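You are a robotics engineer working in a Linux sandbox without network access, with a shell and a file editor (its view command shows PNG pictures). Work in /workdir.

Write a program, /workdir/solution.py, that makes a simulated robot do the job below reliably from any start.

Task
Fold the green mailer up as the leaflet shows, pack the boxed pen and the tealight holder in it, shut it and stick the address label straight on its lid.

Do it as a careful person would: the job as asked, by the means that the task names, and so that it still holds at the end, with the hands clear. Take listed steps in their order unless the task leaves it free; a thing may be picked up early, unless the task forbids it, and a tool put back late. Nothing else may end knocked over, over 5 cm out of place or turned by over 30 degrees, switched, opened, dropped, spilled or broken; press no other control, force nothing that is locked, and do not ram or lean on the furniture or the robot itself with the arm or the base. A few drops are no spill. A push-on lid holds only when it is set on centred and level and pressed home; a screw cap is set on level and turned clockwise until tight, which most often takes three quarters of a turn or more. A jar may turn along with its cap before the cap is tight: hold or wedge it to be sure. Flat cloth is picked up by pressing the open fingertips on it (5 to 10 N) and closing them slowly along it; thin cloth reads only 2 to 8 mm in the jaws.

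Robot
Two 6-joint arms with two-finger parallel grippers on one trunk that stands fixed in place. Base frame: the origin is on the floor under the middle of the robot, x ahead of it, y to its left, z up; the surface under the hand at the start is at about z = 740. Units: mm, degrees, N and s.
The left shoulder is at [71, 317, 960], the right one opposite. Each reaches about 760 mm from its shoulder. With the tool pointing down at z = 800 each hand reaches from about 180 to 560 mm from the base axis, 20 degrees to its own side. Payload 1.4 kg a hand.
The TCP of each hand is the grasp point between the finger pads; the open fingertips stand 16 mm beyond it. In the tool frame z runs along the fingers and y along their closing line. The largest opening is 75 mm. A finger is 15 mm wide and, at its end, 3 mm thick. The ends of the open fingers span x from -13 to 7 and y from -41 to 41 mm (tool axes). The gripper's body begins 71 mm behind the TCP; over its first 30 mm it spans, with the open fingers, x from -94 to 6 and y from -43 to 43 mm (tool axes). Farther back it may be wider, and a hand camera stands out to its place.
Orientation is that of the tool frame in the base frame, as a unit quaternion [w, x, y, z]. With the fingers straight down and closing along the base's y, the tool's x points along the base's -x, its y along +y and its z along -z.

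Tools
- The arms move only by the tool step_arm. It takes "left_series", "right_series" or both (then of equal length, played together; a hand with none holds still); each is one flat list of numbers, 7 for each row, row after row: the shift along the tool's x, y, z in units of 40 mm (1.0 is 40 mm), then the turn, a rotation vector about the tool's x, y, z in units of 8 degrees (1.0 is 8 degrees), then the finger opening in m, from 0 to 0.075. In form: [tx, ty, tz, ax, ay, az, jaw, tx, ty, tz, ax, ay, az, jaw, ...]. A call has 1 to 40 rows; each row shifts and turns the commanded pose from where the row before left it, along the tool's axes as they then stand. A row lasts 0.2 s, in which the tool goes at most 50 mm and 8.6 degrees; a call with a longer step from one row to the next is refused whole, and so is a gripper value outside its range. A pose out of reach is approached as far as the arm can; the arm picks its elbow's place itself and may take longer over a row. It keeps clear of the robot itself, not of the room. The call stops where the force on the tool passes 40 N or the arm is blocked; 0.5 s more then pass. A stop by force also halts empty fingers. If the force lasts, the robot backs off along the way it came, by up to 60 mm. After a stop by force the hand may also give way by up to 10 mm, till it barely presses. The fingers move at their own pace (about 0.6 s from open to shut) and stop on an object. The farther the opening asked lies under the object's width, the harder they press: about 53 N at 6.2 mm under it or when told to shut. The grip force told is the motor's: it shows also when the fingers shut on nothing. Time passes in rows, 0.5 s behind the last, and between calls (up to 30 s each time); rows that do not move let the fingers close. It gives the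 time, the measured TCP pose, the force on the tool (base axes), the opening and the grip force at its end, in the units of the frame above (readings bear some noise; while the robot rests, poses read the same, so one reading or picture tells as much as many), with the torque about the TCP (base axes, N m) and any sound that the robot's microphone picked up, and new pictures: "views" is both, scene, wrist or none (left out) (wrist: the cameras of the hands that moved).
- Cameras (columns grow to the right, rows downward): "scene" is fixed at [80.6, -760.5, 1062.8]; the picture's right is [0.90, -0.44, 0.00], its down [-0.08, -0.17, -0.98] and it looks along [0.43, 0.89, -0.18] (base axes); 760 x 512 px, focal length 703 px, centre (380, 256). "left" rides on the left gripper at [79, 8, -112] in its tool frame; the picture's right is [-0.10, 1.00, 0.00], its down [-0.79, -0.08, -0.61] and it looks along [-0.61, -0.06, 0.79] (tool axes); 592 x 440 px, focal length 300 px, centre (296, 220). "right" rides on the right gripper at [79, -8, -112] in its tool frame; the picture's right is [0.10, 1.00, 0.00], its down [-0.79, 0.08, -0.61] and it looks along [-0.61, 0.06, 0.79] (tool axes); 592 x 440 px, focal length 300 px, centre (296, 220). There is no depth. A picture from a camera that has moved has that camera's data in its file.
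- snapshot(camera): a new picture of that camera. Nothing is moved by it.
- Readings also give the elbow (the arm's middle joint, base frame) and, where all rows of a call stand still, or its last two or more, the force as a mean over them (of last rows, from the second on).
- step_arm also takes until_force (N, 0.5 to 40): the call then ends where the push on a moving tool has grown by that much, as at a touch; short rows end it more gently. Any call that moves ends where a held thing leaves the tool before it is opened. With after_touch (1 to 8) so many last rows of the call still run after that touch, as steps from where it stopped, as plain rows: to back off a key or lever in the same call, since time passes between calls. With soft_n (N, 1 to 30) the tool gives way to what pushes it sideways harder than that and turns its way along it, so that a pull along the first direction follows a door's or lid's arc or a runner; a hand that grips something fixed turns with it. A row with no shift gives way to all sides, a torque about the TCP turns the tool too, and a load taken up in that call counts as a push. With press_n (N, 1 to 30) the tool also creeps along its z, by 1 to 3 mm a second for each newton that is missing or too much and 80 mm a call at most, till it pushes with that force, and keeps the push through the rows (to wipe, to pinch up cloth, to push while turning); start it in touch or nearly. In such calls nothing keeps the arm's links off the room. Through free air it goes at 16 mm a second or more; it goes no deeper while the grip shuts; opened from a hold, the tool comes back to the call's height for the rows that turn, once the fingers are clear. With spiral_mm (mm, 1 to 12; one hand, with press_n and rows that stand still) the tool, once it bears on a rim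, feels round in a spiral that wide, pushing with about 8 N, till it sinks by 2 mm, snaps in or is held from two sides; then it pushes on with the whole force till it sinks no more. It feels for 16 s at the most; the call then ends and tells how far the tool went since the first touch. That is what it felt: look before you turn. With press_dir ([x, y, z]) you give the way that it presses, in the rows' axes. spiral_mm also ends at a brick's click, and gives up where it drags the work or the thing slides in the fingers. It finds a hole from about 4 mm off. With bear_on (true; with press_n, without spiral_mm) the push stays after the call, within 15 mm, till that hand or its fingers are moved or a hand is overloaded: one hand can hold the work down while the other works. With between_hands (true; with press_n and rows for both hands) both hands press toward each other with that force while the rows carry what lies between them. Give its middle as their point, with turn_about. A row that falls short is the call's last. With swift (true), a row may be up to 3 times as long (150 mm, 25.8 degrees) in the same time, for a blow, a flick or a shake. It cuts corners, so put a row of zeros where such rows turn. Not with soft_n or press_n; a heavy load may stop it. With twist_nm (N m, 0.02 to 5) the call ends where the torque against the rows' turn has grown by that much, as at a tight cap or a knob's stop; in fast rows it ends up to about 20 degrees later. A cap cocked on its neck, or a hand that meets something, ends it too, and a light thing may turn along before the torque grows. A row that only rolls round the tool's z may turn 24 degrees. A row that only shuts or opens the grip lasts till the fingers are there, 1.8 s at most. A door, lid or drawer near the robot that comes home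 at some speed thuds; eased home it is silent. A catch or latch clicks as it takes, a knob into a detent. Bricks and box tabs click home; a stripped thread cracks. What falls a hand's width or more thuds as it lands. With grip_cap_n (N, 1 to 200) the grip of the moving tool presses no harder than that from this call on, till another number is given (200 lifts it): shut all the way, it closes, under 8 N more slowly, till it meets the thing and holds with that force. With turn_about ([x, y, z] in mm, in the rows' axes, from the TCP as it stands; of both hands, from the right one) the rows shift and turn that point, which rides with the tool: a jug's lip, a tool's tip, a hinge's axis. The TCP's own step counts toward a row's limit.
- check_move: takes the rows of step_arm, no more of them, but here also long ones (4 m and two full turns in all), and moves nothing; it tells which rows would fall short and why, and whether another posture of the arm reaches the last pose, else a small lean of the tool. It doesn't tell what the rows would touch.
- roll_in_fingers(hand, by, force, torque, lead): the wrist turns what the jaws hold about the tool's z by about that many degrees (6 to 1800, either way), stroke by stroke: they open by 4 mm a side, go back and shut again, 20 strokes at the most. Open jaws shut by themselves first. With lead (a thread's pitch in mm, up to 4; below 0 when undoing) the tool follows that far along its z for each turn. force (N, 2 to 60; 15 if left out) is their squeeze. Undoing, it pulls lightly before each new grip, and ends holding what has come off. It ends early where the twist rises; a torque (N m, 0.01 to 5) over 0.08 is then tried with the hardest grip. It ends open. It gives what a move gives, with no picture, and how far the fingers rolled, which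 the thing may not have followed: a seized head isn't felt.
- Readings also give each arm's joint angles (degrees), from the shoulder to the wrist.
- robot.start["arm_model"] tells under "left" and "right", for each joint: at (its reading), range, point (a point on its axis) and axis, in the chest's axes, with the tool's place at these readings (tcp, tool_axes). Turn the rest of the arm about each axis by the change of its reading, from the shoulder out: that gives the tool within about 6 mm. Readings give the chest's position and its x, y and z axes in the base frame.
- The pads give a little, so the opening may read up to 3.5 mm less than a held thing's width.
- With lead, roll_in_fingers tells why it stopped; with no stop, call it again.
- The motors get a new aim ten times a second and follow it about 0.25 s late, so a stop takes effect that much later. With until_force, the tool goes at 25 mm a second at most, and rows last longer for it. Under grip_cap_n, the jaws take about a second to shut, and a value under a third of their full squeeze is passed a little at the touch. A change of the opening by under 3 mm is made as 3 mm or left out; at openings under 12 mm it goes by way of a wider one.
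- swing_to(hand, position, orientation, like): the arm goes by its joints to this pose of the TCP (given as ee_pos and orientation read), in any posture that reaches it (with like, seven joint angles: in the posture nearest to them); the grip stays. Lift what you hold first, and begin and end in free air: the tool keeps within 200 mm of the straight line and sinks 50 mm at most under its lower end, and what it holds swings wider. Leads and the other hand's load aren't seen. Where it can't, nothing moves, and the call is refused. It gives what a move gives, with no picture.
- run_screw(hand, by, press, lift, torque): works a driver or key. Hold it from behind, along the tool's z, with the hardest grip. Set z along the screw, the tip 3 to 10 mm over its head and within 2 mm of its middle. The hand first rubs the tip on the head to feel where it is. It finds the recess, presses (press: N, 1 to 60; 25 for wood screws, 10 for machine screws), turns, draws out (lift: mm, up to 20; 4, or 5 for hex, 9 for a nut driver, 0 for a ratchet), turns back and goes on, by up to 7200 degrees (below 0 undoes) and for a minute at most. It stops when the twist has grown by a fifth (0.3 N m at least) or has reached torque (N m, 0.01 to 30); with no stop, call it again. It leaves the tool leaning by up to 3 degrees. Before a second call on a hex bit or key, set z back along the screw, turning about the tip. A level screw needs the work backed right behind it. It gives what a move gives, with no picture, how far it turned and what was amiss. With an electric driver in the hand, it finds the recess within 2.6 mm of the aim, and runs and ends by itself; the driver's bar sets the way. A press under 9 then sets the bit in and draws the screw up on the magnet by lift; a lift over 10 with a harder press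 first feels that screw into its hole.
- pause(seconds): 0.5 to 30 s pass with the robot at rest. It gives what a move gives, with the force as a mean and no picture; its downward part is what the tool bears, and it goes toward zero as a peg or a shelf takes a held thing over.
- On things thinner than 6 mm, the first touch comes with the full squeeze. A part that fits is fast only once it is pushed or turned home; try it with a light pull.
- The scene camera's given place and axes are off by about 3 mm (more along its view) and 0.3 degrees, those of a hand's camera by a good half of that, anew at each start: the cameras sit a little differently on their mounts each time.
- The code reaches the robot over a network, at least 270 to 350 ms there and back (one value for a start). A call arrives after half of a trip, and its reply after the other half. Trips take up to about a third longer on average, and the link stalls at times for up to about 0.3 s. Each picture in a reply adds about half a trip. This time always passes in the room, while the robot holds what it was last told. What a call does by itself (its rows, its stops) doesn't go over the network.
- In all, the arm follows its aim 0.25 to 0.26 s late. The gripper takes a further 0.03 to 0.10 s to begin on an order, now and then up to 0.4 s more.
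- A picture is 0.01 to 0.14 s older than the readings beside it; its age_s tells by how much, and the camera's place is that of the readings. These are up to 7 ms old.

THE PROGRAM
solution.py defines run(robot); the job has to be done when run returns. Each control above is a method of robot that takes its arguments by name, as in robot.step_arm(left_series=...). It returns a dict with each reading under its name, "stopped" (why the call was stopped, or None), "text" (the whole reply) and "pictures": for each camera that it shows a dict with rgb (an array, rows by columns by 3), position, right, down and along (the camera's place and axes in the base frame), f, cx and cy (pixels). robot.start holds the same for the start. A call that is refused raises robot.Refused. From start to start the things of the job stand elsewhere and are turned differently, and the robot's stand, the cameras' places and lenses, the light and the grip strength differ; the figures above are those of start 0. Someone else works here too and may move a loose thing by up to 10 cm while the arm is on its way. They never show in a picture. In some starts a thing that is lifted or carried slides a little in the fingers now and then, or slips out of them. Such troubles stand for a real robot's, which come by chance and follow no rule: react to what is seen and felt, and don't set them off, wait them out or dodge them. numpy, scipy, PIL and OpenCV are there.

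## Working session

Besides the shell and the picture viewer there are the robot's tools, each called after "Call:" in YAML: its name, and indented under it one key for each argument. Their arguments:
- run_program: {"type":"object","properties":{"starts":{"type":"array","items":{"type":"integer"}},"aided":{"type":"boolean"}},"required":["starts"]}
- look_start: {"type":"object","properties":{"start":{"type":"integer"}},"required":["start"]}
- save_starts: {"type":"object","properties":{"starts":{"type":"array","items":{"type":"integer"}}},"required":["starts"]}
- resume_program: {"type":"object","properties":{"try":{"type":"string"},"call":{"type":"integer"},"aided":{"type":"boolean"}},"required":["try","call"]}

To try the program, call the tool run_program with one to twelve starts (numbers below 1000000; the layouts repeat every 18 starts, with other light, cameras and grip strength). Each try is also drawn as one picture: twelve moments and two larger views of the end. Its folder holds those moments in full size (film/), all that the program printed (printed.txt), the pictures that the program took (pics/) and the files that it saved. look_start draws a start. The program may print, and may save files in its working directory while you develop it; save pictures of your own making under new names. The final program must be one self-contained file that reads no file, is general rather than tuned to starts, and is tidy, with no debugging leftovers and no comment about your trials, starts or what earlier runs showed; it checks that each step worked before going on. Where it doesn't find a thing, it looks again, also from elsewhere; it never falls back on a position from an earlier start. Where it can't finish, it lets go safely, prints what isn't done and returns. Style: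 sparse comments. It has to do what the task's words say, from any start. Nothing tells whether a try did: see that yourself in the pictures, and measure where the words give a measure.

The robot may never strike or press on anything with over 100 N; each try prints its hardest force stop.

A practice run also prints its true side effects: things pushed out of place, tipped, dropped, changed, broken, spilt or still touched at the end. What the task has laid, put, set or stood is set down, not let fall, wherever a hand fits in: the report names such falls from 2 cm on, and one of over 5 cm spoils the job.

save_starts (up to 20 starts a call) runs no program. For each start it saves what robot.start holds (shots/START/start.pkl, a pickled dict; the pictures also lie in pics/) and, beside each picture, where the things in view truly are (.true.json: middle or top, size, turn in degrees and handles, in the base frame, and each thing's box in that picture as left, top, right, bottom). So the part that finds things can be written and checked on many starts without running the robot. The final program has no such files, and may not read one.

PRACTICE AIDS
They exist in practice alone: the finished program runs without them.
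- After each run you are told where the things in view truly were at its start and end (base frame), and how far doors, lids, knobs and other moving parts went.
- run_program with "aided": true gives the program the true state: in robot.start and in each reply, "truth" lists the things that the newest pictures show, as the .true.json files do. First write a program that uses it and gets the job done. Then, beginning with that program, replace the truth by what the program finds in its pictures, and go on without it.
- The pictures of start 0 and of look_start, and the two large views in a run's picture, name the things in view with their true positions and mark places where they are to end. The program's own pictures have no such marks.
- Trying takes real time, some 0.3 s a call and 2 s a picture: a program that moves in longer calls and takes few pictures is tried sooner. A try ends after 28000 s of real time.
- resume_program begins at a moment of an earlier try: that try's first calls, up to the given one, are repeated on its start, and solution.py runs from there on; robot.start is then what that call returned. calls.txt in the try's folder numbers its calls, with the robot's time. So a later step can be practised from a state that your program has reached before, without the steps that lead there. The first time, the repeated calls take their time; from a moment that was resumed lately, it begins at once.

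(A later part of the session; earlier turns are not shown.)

```bash
cd /workdir && cat src/40_rig.py src/45_fold.py src/50_job.py exp/dev.py
```

```text
# ---------------------------------------------------------------- moving the arms

LAG = vec(0.15, 0.34, 0.25, 0.22, 0.2, 0.2)
STIFFNESS = vec(80, 80, 80, 30, 25, 25)
PLINTH = vec(-90, -520, 780), vec(172, 520, 872)


def tip_at(point, R, tip=TIP):
    return pose(np.asarray(point, float) - R @ tip, R)


class Arm:
    def __init__(self, side, reply):
        self.side, self.jaw = side, 75.0
        self.reset(reply)

    def reset(self, reply):
        self.command = read_pose(reply, self.side)
        self.joints = solve_arm(self.side, self.command)[0]
        self.lean, self.trim, self.push, self.rests = np.zeros(6), np.zeros(6), np.zeros(3), 0.2

    def rested(self, reply):
        """Where the free hand comes to rest tells what pose the robot is really aiming at."""
        self.rests += 1
        expected, found = chain(self.side, self.joints + self.trim)[0], read_pose(reply, self.side)
        nearer = blend(expected, found, max(0.15, 1 / self.rests, 1 - 3 / (apart(expected, found)[0] + 0.1)))
        self.command = nearer @ inv(expected) @ self.command

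    def lead_in(self, steps):
        joints, jaw, push = steps[0]
        return [(self.joints + s * (joints - self.joints), jaw, s * push) for s in (0.25, 0.5, 0.75)] + steps

    def row(self, joints, jaw, push):
        """Rows that take the joints there, allowing for their friction and for a push on something."""
        self.lean = np.clip(self.lean + (joints - self.joints) / 0.15, -1, 1)
        self.trim *= np.exp(-np.abs(joints - self.joints) / 10)
        self.joints, self.jaw, self.push = joints, jaw, push
        T, points, axes = chain(self.side, joints)
        torque = np.cross(axes, apply(T, TIP) - points) @ push / 1000
        goal = chain(self.side, joints + self.lean * LAG + self.trim + np.degrees(torque / STIFFNESS))[0]
        step, self.command = inv(self.command) @ goal, goal
        return list(step[:3, 3] / 40) + list(rotvec(step[:3, :3]) / 8) + [np.clip(jaw, 0, 75) / 1000]


class Rig:
    """The robot, moved by true poses."""

    def __init__(self, robot):
        self.robot, self.reply = robot, robot.start
        self.arms = {side: Arm(side, self.reply) for side in SIDE}
        self.track, self.holder = Tracker(), None
        self.blocks = [(pose((PLINTH[0] + PLINTH[1]) / 2), (PLINTH[1] - PLINTH[0]) / 2)]

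    def read_joints(self, side):
        return solve_arm(side, read_pose(self.reply, side))[0]

    def tool(self, side):
        return true_pose(side, self.read_joints(side), self.track.error(side))

    def aim(self, side):
        return true_pose(side, self.arms[side].joints, self.track.error(side))

    def gap(self, side):
        return self.reply[side + '_finger_gap']

    def parts(self, side):
        return arm_parts(side, self.read_joints(side), self.tool(side), self.gap(side))

    def views(self):
        views = [View(name, picture) for name, picture in self.reply.get('pictures', {}).items()]
        for view in views:
            if view.name != 'scene':
                view.joints = self.read_joints(view.name)
                self.track.mount.setdefault(view.name, inv(read_pose(self.reply, view.name)) @ view.given)
            view.T = self.track.camera(view)
            for side in SIDE:
                view.hide(self.parts(side)[:3] if side == view.name else self.parts(side))
        return views

    def play(self, steps, watch=False, **options):
        """Plays lists of (joints, jaw, push), one for each arm that moves; tells whether all of it ran."""
        count, views = max(len(s) for s in steps.values()), options.pop('views', None)
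        steps = {side: s + s[-1:] * (count - len(s)) for side, s in steps.items()}
        if self.holder and self.holder not in steps:
            arm = self.arms[self.holder]
            steps[self.holder] = [(arm.joints, arm.jaw, np.r_[-0.6 * push[:2], arm.push[2]])
                                  for _, _, push in steps[OTHER[self.holder]]]
        while count:
            series = {side + '_series': [float(n) for step in s[:40] for n in self.arms[side].row(*step)]
                      for side, s in steps.items()}
            if views and count <= 40:
                series['views'] = views
            self.reply = self.robot.step_arm(**series, **options)
            if self.reply['stopped'] or 'short' in self.reply['text']:
                for side in steps:
                    self.arms[side].reset(self.reply)
                slip = re.search(r'row (\d+).*held thing left', self.reply['text'])
                if watch or not slip:
                    return False
                steps = {side: self.arms[side].lead_in(s[int(slip[1]) - 1:]) for side, s in steps.items()}
            else:
                steps = {side: s[40:] for side, s in steps.items()}
            count = max(len(s) for s in steps.values())
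        return True

    def line(self, side, poses, jaw=None, push=None, speed=12.0, turn=5.0, tip=TIP):
        """Steps along straight lines through true poses, each with its jaw opening and its push."""
        arm, error, offset = self.arms[side], self.track.error(side), pose(tip)
        jaws = np.broadcast_to(arm.jaw if jaw is None else jaw, len(poses))
        pushes = np.broadcast_to(arm.push if push is None else push, (len(poses), 3))
        last, steps = (self.aim(side) @ offset, arm.jaw, arm.push), []
        for goal in zip([T @ offset for T in poses], jaws, pushes):
            distance, angle = apart(last[0], goal[0])
            count = int(np.ceil(max(distance / speed, angle / turn, abs(goal[1] - last[1]) / 15,
                                    np.linalg.norm(goal[2] - last[2]) / 5, 1)))
            for s in np.arange(1, count + 1) / count:
                joints, margin = joints_for(side, blend(last[0], goal[0], s) @ inv(offset), error)
                if margin < 0.5:
                    raise Failed(f'the {side} arm does not reach there')
                steps.append((joints, last[1] + s * (goal[1] - last[1]), last[2] + s * (goal[2] - last[2])))
            last = goal
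        return steps

    def move(self, side, poses, jaw=None, push=None, speed=12.0, turn=5.0, tip=TIP, **options):
        return self.play({side: self.line(side, poses, jaw, push, speed, turn, tip)}, **options)

    def settle(self, side, within=1.0):
        """Takes up what friction has left between the aim and the free hand."""
        arm = self.arms[side]
        for _ in range(3):
            if np.linalg.norm(apply(self.tool(side), TIP) - apply(self.aim(side), TIP)) < within:
                return
            arm.trim += np.clip(arm.joints - self.read_joints(side), -1.5, 1.5) * 0.8
            self.play({side: [(arm.joints, arm.jaw, arm.push)]})

    def room(self, side, joints, jaw, frames, others):
        """The least distance of an arm in this posture from everything known."""
        balls = np.vstack(arm_parts(side, joints, true_pose(side, joints, self.track.error(side)), jaw)[:-1])
        P, radius = balls[:, :3], balls[:, 3]
        least = min((P[:, 2] - radius).min() - DESK, card_distance(frames, balls).min(),
                    (cdist(P, others[:, :3]) - radius[:, None] - others[:, 3]).min() - 8)
        for T, half in self.blocks:
            beyond = np.maximum(np.abs(apply(inv(T), P)) - half, 0)
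            least = min(least, (np.linalg.norm(beyond, axis=1) - radius).min())
        return least

    def route(self, side, goal, jaw):
        """Postures that take an arm to the goal through free air."""
        error, frames, others = self.track.error(side), self.track.frames(), np.vstack(self.parts(OTHER[side]))
        first, (last, margin) = self.arms[side].joints, joints_for(side, goal, error)
        if margin < 0.5:
            raise Failed(f'the {side} arm does not reach there')
        ends = [self.room(side, q, w, frames, others) for q, w in ((first, self.arms[side].jaw), (last, jaw))]
        spots = [apply(chain(side, q)[0], TIP) for q in (first, last)]

        def spare(a, b):
            distance, angle = apart(chain(side, a)[0], chain(side, b)[0])
            least = 0.0
            for q in np.linspace(a, b, 3 + int(max(distance / 22, angle / 9)))[1:-1]:
                here = apply(chain(side, q)[0], TIP)
                need = min(15.0, *(room - 2 + 0.1 * np.linalg.norm(here - spot) for room, spot in zip(ends, spots)))
                least = min(least, self.room(side, q, jaw, frames, others) - need)
                if least < -25:
                    break
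            return least

        def retreats(T):
            away = arm_base(side) - T[:3, 3]
            poses = [shifted(T, UP * 60), T @ pose((0, 0, -70)), shifted(T, UP * 130), T @ pose((0, 0, -140)),
                     shifted(T, vec(0, SIDE[side] * 90, 90)), shifted(T, unit(away) * 90 + UP * 70)]
            return [q for q, margin in (joints_for(side, P, error) for P in poses) if margin > 1]

        nodes = [first, last, solve_arm(side, PARK[side])[0]] + retreats(self.aim(side)) + retreats(goal)
        weights, known = vec(6, 5, 4, 2, 2, 1), {}
        cost = np.array([[20 + np.linalg.norm((a - b) * weights) for b in nodes] for a in nodes])
        while True:
            before, path = dijkstra(cost, indices=0, return_predecessors=True)[1], [1]
            while path[0] != 0:
                path.insert(0, before[path[0]])
            fresh = [leg for leg in zip(path[:-1], path[1:]) if leg not in known]
            if not fresh:
                return [nodes[k] for k in path]
            for i, k in fresh:
                known[i, k] = known[k, i] = spare(nodes[i], nodes[k])
                cost[i, k] = cost[k, i] = cost[i, k] + (known[i, k] < 0) * (3000 - 500 * known[i, k])

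    def way(self, side, goal, jaw=None, pace=1.0):
        jaw = self.arms[side].jaw if jaw is None else jaw
        postures, steps = self.route(side, goal, jaw), []
        for a, b in zip(postures[:-1], postures[1:]):
            poses = [chain(side, q)[0] for q in np.linspace(a, b, 9)]
            distance, angle = 8 * np.max([apart(A, B) for A, B in zip(poses[:-1], poses[1:])], axis=0)
            count = int(np.ceil(max(distance / 40, angle / 7, 0.01) / pace))
            steps += [(q, jaw, np.zeros(3)) for q in np.linspace(a, b, count + 1)[1:]]
        return steps

    def travel(self, side, goal, jaw=None, pace=1.0, **options):
        steps = self.way(side, goal, jaw, pace)
        if not self.play({side: steps + steps[-1:]}, **options):
            raise Failed(f'the {side} arm was stopped on its way')
        self.arms[side].rested(self.reply)

    def park(self, *sides):
        for side in sides:
            self.travel(side, PARK[side])


PARK = {side: pose((300, 340 * SIDE[side], 950), rz(-20 * SIDE[side]) @ ry(-10) @ DOWN) for side in SIDE}


class Hand:
    """A hand led in the mailer's frame as the right one would be; the left one does the mirror image."""

    def __init__(self, rig, side, M=None):
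        self.rig, self.side, self.M = rig, side, rig.track.M if M is None else M
        self.flip, self.tip = vec(OUT[side], 1, 1), TIP

    def finger(self, x, y):
        self.tip = TIP + vec(x, y * OUT[self.side], 0)
        return self

    def put(self, point, R):
        return self.M @ tip_at(self.flip * point, self.flip[:, None] * R * vec(1, OUT[self.side], 1), self.tip)

    def at(self, point, camera, out=0.0, back=0.0):
        """The tip at a point; the camera sticks out toward an angle, and the tool leans outward and back."""
        return self.put(point, rot((-back, out, 0)) @ rz(camera) @ rx(180))

    def force(self, push):
        return None if push is None else (self.flip * np.asarray(push, float)) @ self.M[:3, :3].T

    def travel(self, T, jaw=None, **options):
        self.rig.travel(self.side, T, jaw, **options)

    def steps(self, poses, jaw=None, push=None, speed=12.0, turn=5.0):
        return self.rig.line(self.side, poses, jaw, self.force(push), speed, turn, self.tip)

    def move(self, poses, jaw=None, push=None, speed=12.0, turn=5.0, **options):
        if not self.rig.play({self.side: self.steps(poses, jaw, push, speed, turn)}, **options):
            raise Failed(f'the {self.side} arm was stopped')
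# ---------------------------------------------------------------- bending a crease

SPRING = 0.06
GIVE = 0.5


def set_after(angle):
    """Where a crease comes to rest after it was bent so far."""
    return max(0.0, 0.6 * (angle - 15))


def bend_for(rest):
    return 15 + rest / 0.6


class Crease:
    """Places round the crease of a panel, in a hand's frame."""

    def __init__(self, hand, name, **folds):
        track, panel = hand.rig.track, PANELS[INDEX[name]]
        angles = [folds.get(fold, track.angle(fold)) for fold in FOLDS]
        F = panel_frames(np.eye(4), angles)[INDEX[panel.parent]]
        self.origin = hand.flip * apply(F, (panel.corners[0] + panel.corners[-1]) / 2)
        self.flat, self.up = hand.flip * (F[:3, :3] @ -panel.normals[-1]), hand.flip * F[:3, 2]
        self.along = np.cross(self.flat, self.up)
        self.along *= np.sign(self.along[np.abs(self.along).argmax()])
        self.length, self.rest = np.linalg.norm(panel.corners[0] - panel.corners[-1]), max(0.0, track.angle(name))

    def radial(self, a):
        return cosd(a) * self.flat + sind(a) * self.up

    def normal(self, a):
        return self.radial(a + 90)

    def point(self, a, radius, along=0.0, behind=0.0):
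        return self.origin + radius * self.radial(a) + along * self.along - behind * self.normal(a)

    def force(self, a, radius):
        return SPRING * self.length * max(0.0, a - max(self.rest, set_after(a))) / radius


def sweep(hand, stroke, angles, chunk=2, extra=0.0, most=8.0, report=None):
    """Plays stroke(angle) = (pose, jaw, push, way) and adds to the push along the way till the tip keeps up."""
    rig = hand.rig
    for first in range(0, len(angles), chunk):
        poses, jaws, pushes, ways = zip(*[stroke(a) for a in angles[first:first + chunk]])
        hand.move(poses, jaws, [push + extra * way for push, way in zip(pushes, ways)], speed=8)
        lag = (apply(rig.aim(hand.side), hand.tip) - apply(rig.tool(hand.side), hand.tip)) @ hand.force(ways[-1])
        if report:
            report(angles[first:first + chunk][-1], pushes[-1] @ ways[-1] + extra, lag)
        extra = np.clip(extra + 0.25 * lag, -most, most)
    return extra


def ramp(x, table):
    """The row for x in a table whose first column rises."""
    table = np.array(table, float)
    return [np.interp(x, table[:, 0], column) for column in table.T[1:]]
# ---------------------------------------------------------------- finding the way round

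SURVEY = ((0, 0, 0), (-25, 20, -85), (-20, -25, 85), (10, 25, 50), (-40, 0, 0), (5, -30, -50), (-30, 0, 60), (-30, 0, -60))


def look(rig, *cameras):
    """Takes pictures and brings the mailer's place and folds up to date."""
    views = []
    for camera in cameras:
        rig.reply = {**rig.reply, **rig.robot.snapshot(camera=camera)}
        views += rig.views()
    return [view for view in views if rig.track.fit(view)]


def find_blank(rig):
    """Finds the flat blank, and learns from it where hands and cameras truly are."""
    track, views = rig.track, rig.views()
    track.x[PLACE] = 390, 0, -80
    track.search([view for view in views if view.name == 'scene'], 240, 100)
    for view in views:
        track.fit(view)
    rig.park('right', 'left')
    for side in SIDE:
        taken, others = 0, np.vstack(rig.parts(OTHER[side]))
        for pitch, roll, spin in SURVEY:
            spot = apply(track.M, (-30 * SIDE[side], 20, 0))
            way = spot - arm_base(side)
            R = rz(atan2d(way[1], way[0])) @ ry(pitch) @ rx(roll) @ rz(spin) @ DOWN
            T = tip_at(spot - 115 * R[:, 2], R)
            joints, margin = joints_for(side, T, track.error(side))
            if taken == 6 or margin < 4 or rig.room(side, joints, 75, track.frames(), others) < 30:
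                continue
            rig.travel(side, T, views='wrist')
            view = rig.views()[0]
            if not taken:
                track.mount[side], _ = camera_mount(view, track.mount[side], rig.gap(side))
            taken += track.fit(view)
        rig.park(side)
import pickle,os,time,traceback
np.set_printoptions(precision=1,suppress=True,linewidth=220)
SHORT={'front wall':'front','back wall':'back','right outer wall':'right outer','left outer wall':'left outer','right wall top':'right top','left wall top':'left top','right inner wall':'right inner','left inner wall':'left inner','tuck flap':'tuck','left lid wing':'left wing','right lid wing':'right wing'}
ABBR=lambda n:n if ' ' not in n else ''.join(w[0] for w in n.split()).capitalize()
class Spy:
    def __init__(s,robot): s._r=robot;s.start=robot.start;s.n=0;s.ang={};s.things={};s.note(robot.start);s.log=[]
    def note(s,r):
        s.last=r
        for t in r.get('truth',[]):
            s.things[t['name']]=t
            if t['name'].startswith('green mailer ') and 'now' in t: s.ang[SHORT.get(t['name'][13:],t['name'][13:])]=t['now']
    def __getattr__(s,name):
        f=getattr(s._r,name)
        if name=='Refused': return f
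        def call(**k):
            r=f(**k);s.n+=1;s.note(r)
            extra=[l for l in r['text'].split('\n') if not any(w in l for w in ('_ee_pos','_orientation','_wrist_','_finger_gap','_grasp_force','_joint angles','_elbow','mean force','chest','joints allow','picture')) and not l.startswith('t:') and l.strip()]
            if r.get('stopped'): print('   !',s.n,r['stopped'][:60 if 'held' in r['stopped'] else 130],*([] if 'held thing' in r['stopped'] else ['FL',r['left_wrist_force'],'FR',r['right_wrist_force']]),*[l for l in extra if 'stopped' not in l])
            elif extra and extra!=['taken']: print('   !',s.n,*extra)
            return r
        return call
def key(r): return '/workdir/tmp/state/%s_%s_%s.pkl'%(r['t'],r['left_ee_pos'],r['right_ee_pos'])
def nearest(r):
    import glob
    F=glob.glob('/workdir/tmp/state/*.pkl');me=np.r_[r['t']*5,r['left_ee_pos'],r['right_ee_pos']]
    def d(f):
        a,b,c=os.path.basename(f)[:-4].split('_');return np.linalg.norm(np.r_[float(a)*5,eval(b),eval(c)]-me)
    f=min(F,key=d);print('resume',os.path.basename(f)[:8],'off %.1f'%d(f));return f
def say(rig,tag,side=None,tip=TIP):
    s=rig.robot;m=s.things.get('green mailer');Mi=inv(rig.track.M);o=[]
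    for h in ([side] if side else []):
        o+=['err',ints(apply(Mi@rig.tool(h),tip)-apply(Mi@rig.aim(h),tip)),'F',ints(Mi[:3,:3]@rig.reply[h+'_wrist_force']),'gap %.0f'%rig.gap(h)]
    if m: o+=['dM',ints(true_place(rig)-rig.track.place),*(['tilt',m['tilt']] if m['tilt'] else [])]
    print(s.n,tag,*o,changed(s))
def changed(s):
    old=s.__dict__.setdefault('shown',{});o=' '.join('%s=%d'%(ABBR(k),v) for k,v in s.ang.items() if abs(v-old.get(k,0))>=1.5)
    old.update({k:v for k,v in s.ang.items() if abs(v-old.get(k,0))>=1.5});return o
def ints(v): return ','.join('%d'%round(x) for x in v)
def true_place(rig):
    m=rig.robot.things['green mailer'];return vec(*m['centre'][:2],m['yaw'])+getattr(rig,'gauge',0)
def cheat(rig):
    rig.track.x[PLACE]=true_place(rig)
    for k,v in rig.robot.ang.items(): rig.track.expect(k,v,2)
def est(rig):
    print('    est-true',rig.track.place-true_place(rig),' '.join('%s=%.0f/%d(%.0f)'%(ABBR(k),rig.track.angle(k),v,rig.track.doubt(k)) for k,v in rig.robot.ang.items() if abs(rig.track.angle(k)-v)>=2.5))
_fit=Tracker.fit
def fit_logged(self,view,*a,**k):
    rec=dict(x=self.x.copy(),P=self.P.copy(),mount=dict(self.mount),n=SPY.n,name=view.name,ang=dict(SPY.ang),m=SPY.things.get('green mailer'),reply={k:v for k,v in SPY.last.items() if k!='truth'},gauge=getattr(RIG,'gauge',0))
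    ok=_fit(self,view,*a,**k)
    pickle.dump(rec,open('fits.pkl','ab'))
    if not ok or view.surprise>40 or view.share<.55: print('   fit',SPY.n,view.name,ok,'share %.2f of %d surprise %.0f'%(view.share,len(view.good),view.surprise))
    return ok
Tracker.fit=fit_logged
def stages(robot,steps,stop=None):
    global SPY,RIG
    spy=SPY=Spy(robot);rig=RIG=Rig(spy);done=[]
    if robot.start['t']>0:
        d=pickle.load(open(nearest(robot.start),'rb'));done=d['done'];rig.__dict__.update(d['rig']);spy.n=d['n'];spy.ang={**d['ang'],**spy.ang};spy.things={**d['things'],**spy.things}
        rig.track=Tracker();rig.track.__dict__.update(d['track'])
        for h in SIDE: a=Arm(h,robot.start);a.__dict__.update(d['arms'][h]);rig.arms[h]=a
    def save(name):
        done.append(name)
        pickle.dump(dict(done=done,rig={k:v for k,v in rig.__dict__.items() if k not in('robot','reply','track','arms')},track=rig.track.__dict__,arms={h:a.__dict__ for h,a in rig.arms.items()},n=spy.n,ang=spy.ang,things=spy.things),open(key(rig.reply),'wb'))
        print('== %s done: call %d t %.0f'%(name,spy.n,rig.reply['t']))
    try:
        for name,f in steps:
            if name in done: continue
            f(rig)
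            if name=='find' and 'green mailer' in spy.things: rig.gauge=rig.track.place-true_place(rig);rig.gauge[2]=0;print('gauge',rig.gauge)
            save(name)
            if name==stop: break
    except Exception as e: print('ERROR',repr(e),*['%s:%d'%(x.name,x.lineno) for x in traceback.extract_tb(e.__traceback__)][1:])
def snap(rig,*c):
    for x in c: rig.reply={**rig.reply,**rig.robot.snapshot(camera=x)}

def tell(h,tag): say(h.rig,tag,h.side,h.tip)
def clear(rig,side,tag=''):
    """least distances of the arm as it stands from each panel (true angles)"""
    ang=[rig.robot.ang.get(n,0) for n in FOLDS];F=panel_frames(mailer_frame(true_place(rig)),ang)
    o=[]
    for name,p in zip(('f+','f-','body','wrist','boom','cam'),rig.parts(side)):
        d=card_distance(F,p).min(1);o+=['%s:%s=%.0f'%(name,ABBR(PANELS[k].name),d[k]) for k in np.argsort(d)[:3] if d[k]<4]
    print('     near',tag,*o)
```

```bash
cd /workdir && cat exp/e2.py; cat tmp/des.py
```

```text
def press(h,point,stance,force):
    h.travel(h.at((*point,35),*stance),jaw=0)
    h.move([h.at((*point,8),*stance),h.at((*point,4),*stance),h.at((*point,4),*stance)],push=[(0,0,0),(0,0,0),(0,0,-force)],speed=7);h.rig.holder=h.side
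def rise(rig,side,by=35):
    rig.holder=None
    T=rig.aim(side);rig.move(side,[T,shifted(T,UP*by)],push=(0,0,0))
def refit(rig,shift=2,turn=1):
    rig.track.loosen(shift,turn)
    for x in rig.views(): rig.track.fit(x)
    est(rig)
def both(rig,make,**options):
    if not rig.play({side:make(side) for side in SIDE},**options): raise Failed('stopped')
def pry(rig,side,v,hold,back=-4,lean=9,co=.3,N=7,top=50,jaw=50,cam=-104):
    name=side+(' back ear' if v>0 else ' front ear')
    press(Hand(rig,OTHER[side]),(55,v),hold,14)
    mk=lambda:Hand(rig,side).finger(5,-jaw/2);w=mk();S=(cam,lean,back)
    w.travel(w.at((165,v,30),*S),jaw=jaw,views='both');refit(rig)
    for attempt in range(4):
        w=mk();A=np.arange(0,top+1,5)
        w.move([w.at((158,v,6),*S),w.at((158,v,0),*S),w.at((158,v,0),*S),w.at((148,v,0),*S),w.at((148,v,0),*S)],push=[(0,0,0),(0,0,-3),(0,0,-4),(-N+2,0,-3.5),(-N-1,0,-2.5)],speed=5);tell(w,'pushed')
        w.move([w.at((EAR_U+53*cosd(a),v,1+53*sind(a)),cam,lean-co*a,back) for a in A],push=[(-N*cosd(a),0,-N*sind(a)) for a in A]);tell(w,'top')
        w.move([w.at((EAR_U+r*cosd(top),v,1+r*sind(top)),cam,lean-co*top,back) for r in (54,62)]+[w.at((165,v,30),*S)],push=(0,0,0),views='both')
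        rig.track.expect(name,8,8);refit(rig);tell(w,'off')
        if rig.robot.ang.get(name,9)>6: break
def natural(side,point,lean,spin):
    way=point-arm_base(side)
    return tip_at(point,rz(atan2d(way[1],way[0]))@ry(-lean)@rz(spin*SIDE[side])@DOWN)
def drag(rig,goal,spots=((130,0),(130,0))):
    for attempt in range(3):
        start=rig.track.place.copy();miss=np.subtract(goal,start)
        if np.hypot(*miss[:2])<10 and abs(miss[2])<3: break
        def at(side,s,z):
            u,v=spots[side=='right'];return natural(side,apply(mailer_frame(start+s*miss),(OUT[side]*u,v,z)),20,-40)
        for side in SIDE: rig.travel(side,at(side,0,35),jaw=0)
        def path(side):
            way=unit(at(side,1,0)[:3,3]-at(side,0,0)[:3,3])
            return rig.line(side,[at(side,0,8),at(side,0,4),at(side,0,4)]+[at(side,s,4) for s in np.linspace(0,1,7)[1:]]+[at(side,1,4),at(side,1,4),at(side,1,40)],push=[(0,0,0),(0,0,0),(0,0,-6)]+[way*2.5-UP*6]*7+[(0,0,0)]*2,speed=10)
        steps={side:path(side) for side in SIDE};n=max(map(len,steps.values()))
        steps={side:[s[int(round(k))] for k in np.linspace(0,len(s)-1,n)] for side,s in steps.items()}
        rig.play(steps,views='both')
        rig.track.x[PLACE]=goal;refit(rig,10,4);print('dragged to',rig.track.place)
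def square(rig): drag(rig,(345,-10,-90))
def lift(rig):
    pry(rig,'left',86,(-90,20,-15),back=-4)
def folded(panel,**folds):
    return panel_frames(np.eye(4),[folds.get(n.replace(' ','_'),0) for n in FOLDS])[INDEX[panel]]
def grip(pu,pv,beta,opt):
    z=-vec(cosd(beta),np.sign(pv)*sind(beta),0);x=opt*vec(-sind(beta),np.sign(pv)*cosd(beta),0)
    return tip_at((pu,pv,CARD/2),np.c_[x,np.cross(z,x),z])
def put(w,T): return w.put(apply(T,TIP),T[:3,:3])
def step(w,poses,tag,jaw=None,push=None,**k):
    w.move(poses,jaw,push,**k);tell(w,tag)
def leave(rig,side):
    rise(rig,side,25);rig.park(side)
def scoop(rig,side,wall,G,jaw=30):
    ear='right_%s_ear'%wall;F=lambda e:folded(ear.replace('_',' '),**{ear:e});R=(F(40)@G)[:3,:3];pu,pv,_=apply(G,TIP)
    w=Hand(rig,side).finger(0,-jaw/2);at=lambda u,z:w.put((u,pv,z),R);on=lambda e,u:w.put(apply(F(e),(u,pv,0)),R)
    w.travel(at(170,22),jaw=jaw);w.move([at(158,7)],speed=8);rig.settle(side)
    step(w,[at(143,6.5)],'under',speed=5)
    step(w,[on(22,142),on(32,139),on(40,135),on(41,pu)],'lifted',push=[(0,0,1),(-1,0,1),(-2,0,1),(-2,0,0)],speed=6)
    w=Hand(rig,side)
    step(w,[put(w,F(40)@G)]*3,'shut',jaw=0,push=(0,0,0),speed=6)
def turn(rig,side,wall,G,T,goal,A):
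    ear='right_%s_ear'%wall;start=rig.track.place.copy()
    for a in A:
        e,F,s=ramp(a,T);w=Hand(rig,side,mailer_frame(start+s*(goal-start)))
        step(w,[put(w,folded(ear.replace('_',' '),**{wall:a,ear:e})@G)],'a=%d e=%d'%(a,e),push=(0,0,-F),speed=10)
    rig.track.x[PLACE]=start+s*(goal-start)
def release(rig,side):
    T=rig.aim(side);rig.move(side,[T,T,T@pose((0,0,-45))],jaw=[15,30,30],push=(0,0,0),views='both');say(rig,'off')
GB=grip(128,105,27,-1)
TB=[(0,40,3,0),(30,35,4,.2),(60,28,5,.5),(80,10,6,.7),(92,-3,7,.8),(105,-25,9,.9),(125,-38,13,1),(150,-44,17,1)]
def take_back(rig):
    scoop(rig,'left','back',GB);leave(rig,'right')
def back(rig):
    turn(rig,'left','back',GB,TB,vec(385,-40,-65),(30,60,80,92,105,125,140,150))
    turn(rig,'left','back',GB,[(79,0,0,1),(92,-3,1,1),(105,-20,2,1),(125,-34,5,1)],vec(385,-40,-65),(125,105,92,79))
    turn(rig,'left','back',GB,[(79,0,0,1),(80,0,0,1)],vec(425,-20,-72),(79,))
    release(rig,'left');cheat(rig)
GF=grip(128,-105,38,1)
TF=[(0,40,3,0),(30,26,4,.2),(60,20,5,.5),(80,8,6,.7),(92,-3,7,.8),(105,-10,9,.9),(130,-12,13,1)]
def take_front(rig):
    cheat(rig);pry(rig,'right',-86,(-90,25,-5),back=-4);scoop(rig,'right','front',GF);leave(rig,'left')
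def front(rig):
    turn(rig,'right','front',GF,TF,vec(405,-10,-85),(60,92,130));cheat(rig)
def flatten(rig):
    cheat(rig);w=Hand(rig,'left');a0=rig.track.angle('front')
    at=lambda a,gap=3:w.at(apply(folded('front',front=a),(30,-HALF_V-57,1.3-gap)),-90,20,-15)
    w.travel(at(a0,35),jaw=0);step(w,[at(a0,8),at(a0),at(a0+3)],'on',push=[(0,0,0),(0,1,-4),(0,3,-13)],speed=8)
    T=rig.aim('right');rig.move('right',[T,T,T@pose((0,0,-70))],jaw=[15,35,35],push=(0,0,0));tell(w,'let go')
    for a,F in ((145,(0,3,-16)),(160,(0,2,-19)),(170,(0,1,-22)),(176,(0,0,-25))): step(w,[at(a)],'a=%d'%a,push=F,speed=8)
    snap(rig,'scene')
    step(w,[at(160),at(140),at(120),at(104),shifted(at(95,20),UP*40)],'off',push=[(0,1,-12),(0,2,-8),(0,2,-3),(0,0,0),(0,0,0)]);cheat(rig)
def take(rig,side,panel,G,away=55,jaw=30,**folds):
    w=Hand(rig,side);T=put(w,folded(panel,**folds)@G)
    w.travel(T@pose((0,0,-away)),jaw=jaw);step(w,[T],'in',speed=10);step(w,[T,T],'shut',jaw=0)
GH=grip(86,100,41,1)
def held(rig,side,a,lift=0,tilt=0,place=None):
    return put(Hand(rig,side,None if place is None else mailer_frame(place)),pose((0,0,lift),ry(tilt))@folded('back',back=a)@GH)
def hold(rig,side):
    cheat(rig);rig.rest=rig.track.angle('back');take(rig,side,'back',GH,jaw=45,back=max(rig.rest,83))
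    step(Hand(rig,side),[held(rig,side,85)],'upright',push=(0,0,-10));rig.holder=side;cheat(rig)
def hem_ear(rig,side,r=42):
    w=Hand(rig,side);e0=rig.track.angle(side+' front ear');a=rig.track.angle('front')
    def at(e,gap=3,a=90):
        F=folded('right front ear',front=a,right_front_ear=e);p=apply(F,(EAR_U+r,-HALF_V-30,1.3-gap-1.3))
        jaw=np.clip(p[1]+HALF_V+3+(8 if e<120 else 0),8 if e<170 else 0,75)
        return w.finger(0,-jaw/2-1.5).at(p,-180,35,0),jaw,F[:3,2]*3.7*min(max(e-e0,0),.4*e+9)/r*vec(1,e<110,1)*.7
    w.travel(shifted(at(e0,16,a)[0],UP*50+w.force((25,0,0))),jaw=8);step(w,[at(e0,16,a)[0]],'behind',speed=12)
    for E in ((e0,15,30,45),(60,75,90),(105,120),(135,150),(165,172,172)):
        P,J,F=zip(*[at(e) for e in E]);step(w,P,'e=%d'%E[-1],jaw=J,push=F)
    snap(rig,'scene')
    P,J,F=zip(*[at(e) for e in (160,140,120,100)]);step(w,list(P)+[shifted(at(90,10)[0],UP*50+w.force((35,0,0)))],'off',jaw=list(J)+[J[-1]],push=(0,0,0),speed=16);cheat(rig)
def push_ear(rig,side,wall,top=125,r=42):
    s=1 if wall=='back' else -1;w=Hand(rig,side);e0=rig.track.angle('%s %s ear'%(side,wall));a=rig.track.angle(wall);ear='right_%s_ear'%wall
    def at(e,r=r,gap=5):
        F=folded(ear.replace('_',' '),**{wall:a,ear:e});out,back=ramp(e,[(0,38,0),(90,40,-10 if s>0 else -5),(125,40,-12 if s>0 else -5)])
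        return w.at(apply(F,(EAR_U+r,s*(HALF_V+35),-gap)),-170,out,back),F[:3,2]*3.7*min(max(e-e0,0),.4*e+9+max(-e0,0)*.4)/r
    w.travel(shifted(at(e0,r,16)[0],UP*45+w.force((25,0,0))),jaw=0);step(w,[at(e0,r,16)[0]],'behind',speed=12)
    for E in ((e0,15,30,45,60,75,90),(105,top)): step(w,[at(e)[0] for e in E],'e=%d'%E[-1],push=[at(e)[1] for e in E])
    E=(100,75,55);step(w,[at(e)[0] for e in E]+[shifted(at(50,r,12)[0],UP*45+w.force((35,0,0)))],'off',push=(0,0,0),speed=16);cheat(rig)
def ears(rig,side):
    push_ear(rig,side,"back",135);push_ear(rig,side,"front",130)
ROLL=[(0,0,0,50,8,0,0),(1,15,8,48,12,-.3,1),(2,30,15,45,20,-1,1),(3,45,18,42,30,-1.5,.5),(4,60,22,38,40,-2,0),(5,75,32,33,52,-2.3,-.7),(6,86,52,28,60,-3.3,-2.5),(7,90,78,22,0,-4,-4),(8,90,100,18,0,-4,-5.5),
      (9,90,120,13,0,-3,-5.5),(10,90,140,8,0,-2,-4.5),(11,90,160,3,0,-1,-3),(12,90,180,0,0,0,0)]
def roll_pose(w,k,r=48,dz=0,du=0):
    phi,psi,lean,jaw,fu,fz=ramp(k,ROLL);d=lambda a:vec(cosd(a),0,sind(a))
    p=vec(HALF_U+du,-15,1.3+dz)+69.1*d(phi)+6.6*d(phi+psi/2)+r*d(phi+psi)-2.8*d(phi+psi+90)
    if k>=7: jaw=(99.6-1.5-p[0])/cosd(lean)
    return w.finger(0,jaw/2+1.5).at(p,-90,lean,-18),jaw if k<12 else 0,vec(fu,0,fz)
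def held2(rig,side,lift=0,tilt=0):
    M=rig.track.M;return M@pose((0,0,lift),ry(tilt*OUT[side]))@inv(M)@rig.gripped
def under(rig,side,first=True):
    o=OTHER[side];h=Hand(rig,o);w=Hand(rig,side);rest=rig.rest
    w.travel(roll_pose(w,0,dz=25,du=50)[0],jaw=8)
    H=(lambda *a:held(rig,o,rest,*a)) if first else (lambda *a:held2(rig,o,*a))
    rig.holder=None;step(h,[H(),H(15,6)],'lifted',push=(0,0,0))
    step(w,[roll_pose(w,0,dz=18,du=45)[0],roll_pose(w,0,dz=18)[0]],'under',speed=10)
    step(h,[H(),held(rig,o,82) if first else H()],'down',push=[(0,0,0),(0,0,-12)]);rig.holder=o;cheat(rig)
def roll(rig,side,first=True):
    o=OTHER[side];w=Hand(rig,side)
    for K in ((1,2),(3,4),(5,6),(7,8),(9,10)):
        P,J,F=zip(*[roll_pose(w,k) for k in K]);step(w,P,'k=%d'%K[-1],jaw=J,push=F)
        if K[-1]==6 and first: rig.holder=None;step(Hand(rig,o),[held(rig,o,90)],'upright');rig.holder=o
def latch(rig,side):
    w=Hand(rig,side);rig.holder=None
    def rep(): pass #print('    ',[rig.robot.ang[side+n] for n in(' outer',' top',' inner')],rig.reply[side+'_grasp_force'],'z %.0f'%(apply(rig.tool(side),w.tip)[2]-DESK),'lean',rotvec(rig.tool(side)[:3,:3]@rig.aim(side)[:3,:3].T))
    def at(gap,lean,deep=52): return w.at(vec(99.6,-10,70)+deep*vec(sind(lean),0,-cosd(lean))-gap/2*vec(cosd(lean),0,sind(lean)),-90,-lean,-18)
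    step(w,[at(34,3,46),at(24,7),at(15,7),at(15,7),at(15,7)],'closing',jaw=[34,24,15,12,12],push=[(0,0,0),(0,0,2),(0,0,3),(0,0,3),(0,0,3)],speed=5);rep()
    for lean,F in ((7,18),(7,29),(5,29),(3,29),(1,29)):
        if 'click' in rig.reply['text']: break
        step(w,[at(12,lean)]*2,'lean %d'%lean,push=(0,0,-F));rep()
    P=at(9,0);step(w,[P,P,P],'ease',jaw=[12,0,0],push=(0,0,-8));rig.gripped=rig.tool(side)
def swap(rig):
    T=rig.aim('right');rig.move('right',[T,T,T@pose((0,0,-60))],jaw=[15,35,35],push=(0,0,0));rig.holder='left';cheat(rig)
def let_go(rig):
    rig.holder=None
    for side in SIDE:
        T=rig.tool(side);rig.move(side,[T,T,T@pose((0,0,-85))],jaw=[15,30,30],push=(0,0,0));rig.park(side)
    cheat(rig)
def thing(rig,name):
    t=rig.robot.things[name];return mailer_frame(vec(*t['centre'][:2],t['yaw'])+rig.gauge)
def where(rig,name):
    t=rig.robot.things[name];P=apply(inv(mailer_frame(true_place(rig)-rig.gauge)),t['centre']);print('   ',name,P,wrap(t['yaw']-rig.robot.things['green mailer']['yaw']),t.get('tilt'))
def jaws(rig,jaw,*sides,rows=3,**k):
    rig.play({s:[(rig.arms[s].joints,jaw,rig.arms[s].push*(jaw==0))]*rows for s in sides},**k)
def fetch(rig,M,camera,out,back,jaw):
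    w=Hand(rig,'left',M);at=lambda z:w.at((0,0,z),camera,out,back)
    w.travel(at(75),jaw=jaw);w.move([at(34)]);rig.settle('left');step(w,[at(13)],'down',speed=6)
    jaws(rig,0,'left',rows=6,grip_cap_n=20);step(w,[at(125)],'up',speed=20)
def pen(rig):
    fetch(rig,thing(rig,'boxed pen'),0,20,0,68);cheat(rig)
    w=Hand(rig,'left');at=lambda v,z,b=-13:w.at((0,v+2,z+2),0,20,b)
    w.travel(at(12,105),pace=.6);w.move([at(12,30)]);rig.settle('left');where(rig,'boxed pen');step(w,[at(12,8),at(12,7)],'set',push=[(0,0,0),(0,0,-3)],speed=5)
    jaws(rig,50,'left',grip_cap_n=200);tell(w,'open');where(rig,'boxed pen')
    step(w,[at(10,40)],'up');jaws(rig,0,'left');step(w,[at(-24,40,-8),at(-24,10,-8)],'before');
    step(w,[at(11,10,-15),at(11,10,-15),at(5,10,-15),at(0,110)],'pushed',speed=8,views='both');where(rig,'boxed pen');cheat(rig)
def tealight(rig):
    M=thing(rig,'tealight holder');M[:3,:3]=rz(-60)
    fetch(rig,M,-90,0,-22,75);cheat(rig)
    w=Hand(rig,'left');at=lambda z:w.at((0,-18,z),-90,0,-22)
    w.travel(at(105),pace=.6);w.move([at(35)]);rig.settle('left');where(rig,'tealight holder');step(w,[at(8),at(7)],'set',push=[(0,0,0),(0,0,-3)],speed=5)
    jaws(rig,68,'left',grip_cap_n=200);step(w,[at(110)],'open',views='both');where(rig,'tealight holder');where(rig,'boxed pen');cheat(rig)
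def take_wall(rig,side):
    w=Hand(rig,side);at=lambda z:w.at((95,-32,z),-90,0,-27)
    w.travel(at(100),jaw=35);step(w,[at(45)],'wall');step(w,[at(45)]*3,'shut',jaw=0,push=[(0,0,0),(0,0,0),(0,0,-10)]);rig.holder=side
GT=grip(52,279,58,-1)
def carry(rig,side,goal):
    rig.holder=None;M=rig.track.M;T=rig.tool(side);N=mailer_frame(goal)@inv(M)@T
    rig.move(side,[T,shifted(T,UP*6),shifted(N,UP*6),N,N],push=[(0,0,0)]*4+[(0,0,-10)]);cheat(rig);say(rig,'carried');print(rig.track.place)
def nearer(rig):
    take_wall(rig,'left');cheat(rig);carry(rig,'left',(388,0,-90));jaws(rig,30,'left');rig.move('left',[rig.aim('left')@pose((0,0,-60))])
def crease_tuck(rig):
    b=rig.track.angle('back');take(rig,'right','tuck',GT,jaw=40,back=b,lid=rig.track.angle('lid'));w=Hand(rig,'right');h=Hand(rig,'left');rig.holder=None
    F=lambda t,L:folded('tuck',back=b,lid=L,tuck=t)
    def go(T,L,P,D):
        both(rig,lambda s:w.steps([put(w,F(t,l)@GT) for t,l in zip(T,L)],push=P) if s=='right' else h.steps([rig.aim('left')]*2,push=(0,-P[-1][1]*.5,-D)));tell(w,'t,L=%d,%d'%(T[-1],L[-1]))
    go((25,50,70),(3,0,0),[(0,t/25,0) for t in (25,50,70)],14)
    go((85,95),(-8,-16),[(0,4,-2),(0,5.5,-3)],15)
    go((104,112),(-22,-28),[(0,6,-4),(0,7,-5)],16);snap(rig,'scene')
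    go((90,60),(-15,-5),[(0,3,0),(0,0,0)],12)
    jaws(rig,30,*SIDE)
    rig.play({s:rig.line(s,[rig.aim(s)@pose((0,0,-60))]) for s in SIDE});say(rig,'off');cheat(rig)
def hem(rig,side):
    cheat(rig);w=Hand(rig,side);F=folded('lid',back=rig.track.angle('back'),lid=rig.track.angle('lid'))
    def at(u,d,jaw): return w.finger(0,-jaw/2).at(apply(F,(u,198,d-1)),0,60,0)
    w.travel(shifted(at(132,-18,0),w.force((40,0,25))),jaw=0);step(w,[at(132,-14,0)],'behind')
    def go(tag,*W): step(w,[at(*x[:3]) for x in W],tag,jaw=[x[2] for x in W],push=[(-x[3],-x[4],0) for x in W],speed=8)
    go('w=60',(131,0,0,0,.5),(124,22,24,.7,1),(108,38,44,1.5,1))
    go('w=90',(88,42,50,2.2,0))
    go('w=135',(65,40,48,2.5,-1),(42,38,46,2,-1.5))
    go('shut',(38,24,30,0,0),(38,8,9,0,0),(38,8,6,0,0),(38,8,6,0,0));snap(rig,'scene')
    go('open',(38,22,28,0,0),(42,38,46,0,0),(65,40,48,0,0),(100,42,50,0,0),(140,42,50,0,0));cheat(rig)
def take_front_wall(rig,side):
    w=Hand(rig,side);at=lambda z:w.at((50,-58,z),0,38,0)
    w.travel(at(100),jaw=30);step(w,[at(50)],'wall');jaws(rig,0,side);step(w,[at(50)]*2,'shut',push=(0,0,-10));rig.holder=side
def unhand(rig,*sides,by=60):
    rig.holder=None if rig.holder in sides else rig.holder
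    jaws(rig,30,*sides);rig.play({s:rig.line(s,[rig.aim(s)@pose((0,0,-by))]) for s in sides});say(rig,'off');cheat(rig)
def hem_left(rig):
    take_wall(rig,'right');hem(rig,'left')
def hem_right(rig):
    take_front_wall(rig,'left');unhand(rig,'right');carry(rig,'left',(400,0,-90));rig.holder='left';hem(rig,'right')
def tuck(rig):
    rig.park('left');cheat(rig);w=Hand(rig,'right');b=rig.track.angle('back');L0=rig.track.angle('lid');t0=rig.track.angle('tuck')
    def at(L,t,up=0,wide=0):
        A=apply(folded('tuck',back=b,lid=L,tuck=t),(0,242.5+37,0));B=apply(folded('lid',back=b,lid=L),(0,242.5-35,0));y=unit(A-B)
        y=rx(max(0,62-L-t/2))@y;jaw=(A-B)@y+wide;R=np.c_[vec(1,0,0),y,np.cross(vec(1,0,0),y)]@ry(-25)
        return w.finger(0,jaw/2).put(A-(up+2)*R[:,2],R),jaw
    def go(tag,W,push,**k): P,J=zip(*[at(*x) for x in W]);step(w,P,tag,jaw=J,push=push,speed=8,**k)
    P,J=at(L0,t0,35,6);w.travel(P,jaw=J);go('over',[(L0,t0,12,6)],(0,0,0))
    go('L=25',[(L0,t0,0,6),(10,t0+10,0,6),(25,t0+10,0,6)],[(0,0,0),(0,0,-2),(0,0,-2.5)])
    go('L=50',[(38,t0+8,0,4),(50,t0+6,0,0)],(0,0,-2.5));snap(rig,'scene')
    for W in (((50,78),(50,90)),((51,103),(52,115)),((60,113),(68,110))):
        go('L,t=%d,%d'%W[-1],W,(0,0,-2.5 if W[0][0]<55 else -4));snap(rig,'scene')
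    go('off',[(68,110,0,12),(68,110,0,18),(68,110,45,18)],[(0,0,-4),(0,0,0),(0,0,0)],views='scene');cheat(rig)
def shut(rig):
    cheat(rig);w=Hand(rig,'right');b=rig.track.angle('back');L0=rig.track.angle('lid')
    at=lambda L,up=0:w.at(apply(folded('lid',back=b,lid=L),(0,225,-up)),-60,0,-10)
    w.travel(at(L0,30),jaw=0);step(w,[at(L0,3),at(80),at(86)],'down',push=[(0,0,0),(0,0,-8),(0,0,-12)],speed=6)
    step(w,[at(92)]*2,'home',push=(0,0,-20));step(w,[at(90),at(90,50)],'off',push=(0,0,0));rig.park('right');snap(rig,'scene');say(rig,'end');print(rig.robot.ang)
STEPS=[('find',find_blank),('lift',lift),('take_back',take_back),('back',back),('take_front',take_front),('front',front),('flatten',flatten),
       ('hold',lambda r:hold(r,'right')),('ears',lambda r:ears(r,'left')),('under',lambda r:under(r,'left')),('roll',lambda r:roll(r,'left')),('latch',lambda r:latch(r,'left')),('swap',swap),
       ('ears2',lambda r:ears(r,'right')),('under2',lambda r:under(r,'right',False)),('roll2',lambda r:roll(r,'right',False)),('latch2',lambda r:latch(r,'right')),
       ('let_go',let_go),('pen',pen),('tealight',tealight),('nearer',nearer),('hem_left',hem_left),('hem_right',hem_right),('crease_tuck',crease_tuck),('tuck',tuck),('shut',shut)]
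DRY_ANGLES=eval(os.environ.get('A','{}'))
def run(robot): stages(robot,STEPS)
import sys;sys.path.insert(0,'/workdir')
from solution import *
import solution as S
class R0: pass
rig=R0();rig.track=Tracker()
BOX={'front':89,'back':89,**{s+' '+n:a for s in SIDE for n,a in (('front ear',89),('back ear',89),('outer',90),('top',85),('inner',95))}}
NAMES=('f+','f-','body','wrist','boom','cam','motor','link','link2','fore','upper')
def H(side,place): return Hand(rig,side,mailer_frame(place))
def check(tag,place,folds,hands,lim=8,base=BOX):
    F=panel_frames(mailer_frame(place),[{**base,**folds}.get(n,0) for n in FOLDS]);o=[];P={}
    for side,(T,jaw) in hands.items():
        q,m=solve_arm(side,T);P[side]=arm_parts(side,q,T,jaw);o.append('%s ik%.0f'%(side[0].upper(),m)+('(j%d)'%(1+np.minimum(q-LIMITS[:,0],LIMITS[:,1]-q).argmin()) if m<15 else ''))
        for name,p in zip(NAMES,P[side]):
            d=card_distance(F,p).min(1);o+=['%s:%s=%.0f'%(name,ABBR(PANELS[k].name),d[k]) for k in np.argsort(d)[:2] if d[k]<lim]
            z=(p[:,2]-p[:,3]).min()-DESK
            if z<20 and name[0]!='f': o.append('%s:z=%.0f'%(name,z))
    if len(P)==2:
        d=[((cdist(a[:,:3],b[:,:3])-a[:,3:]-b[:,3]).min(),NAMES[i],NAMES[k]) for i,a in enumerate(P['left']) for k,b in enumerate(P['right'])]
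        o.append('arms %.0f %s-%s'%min(d))
    print(tag,*o)
```

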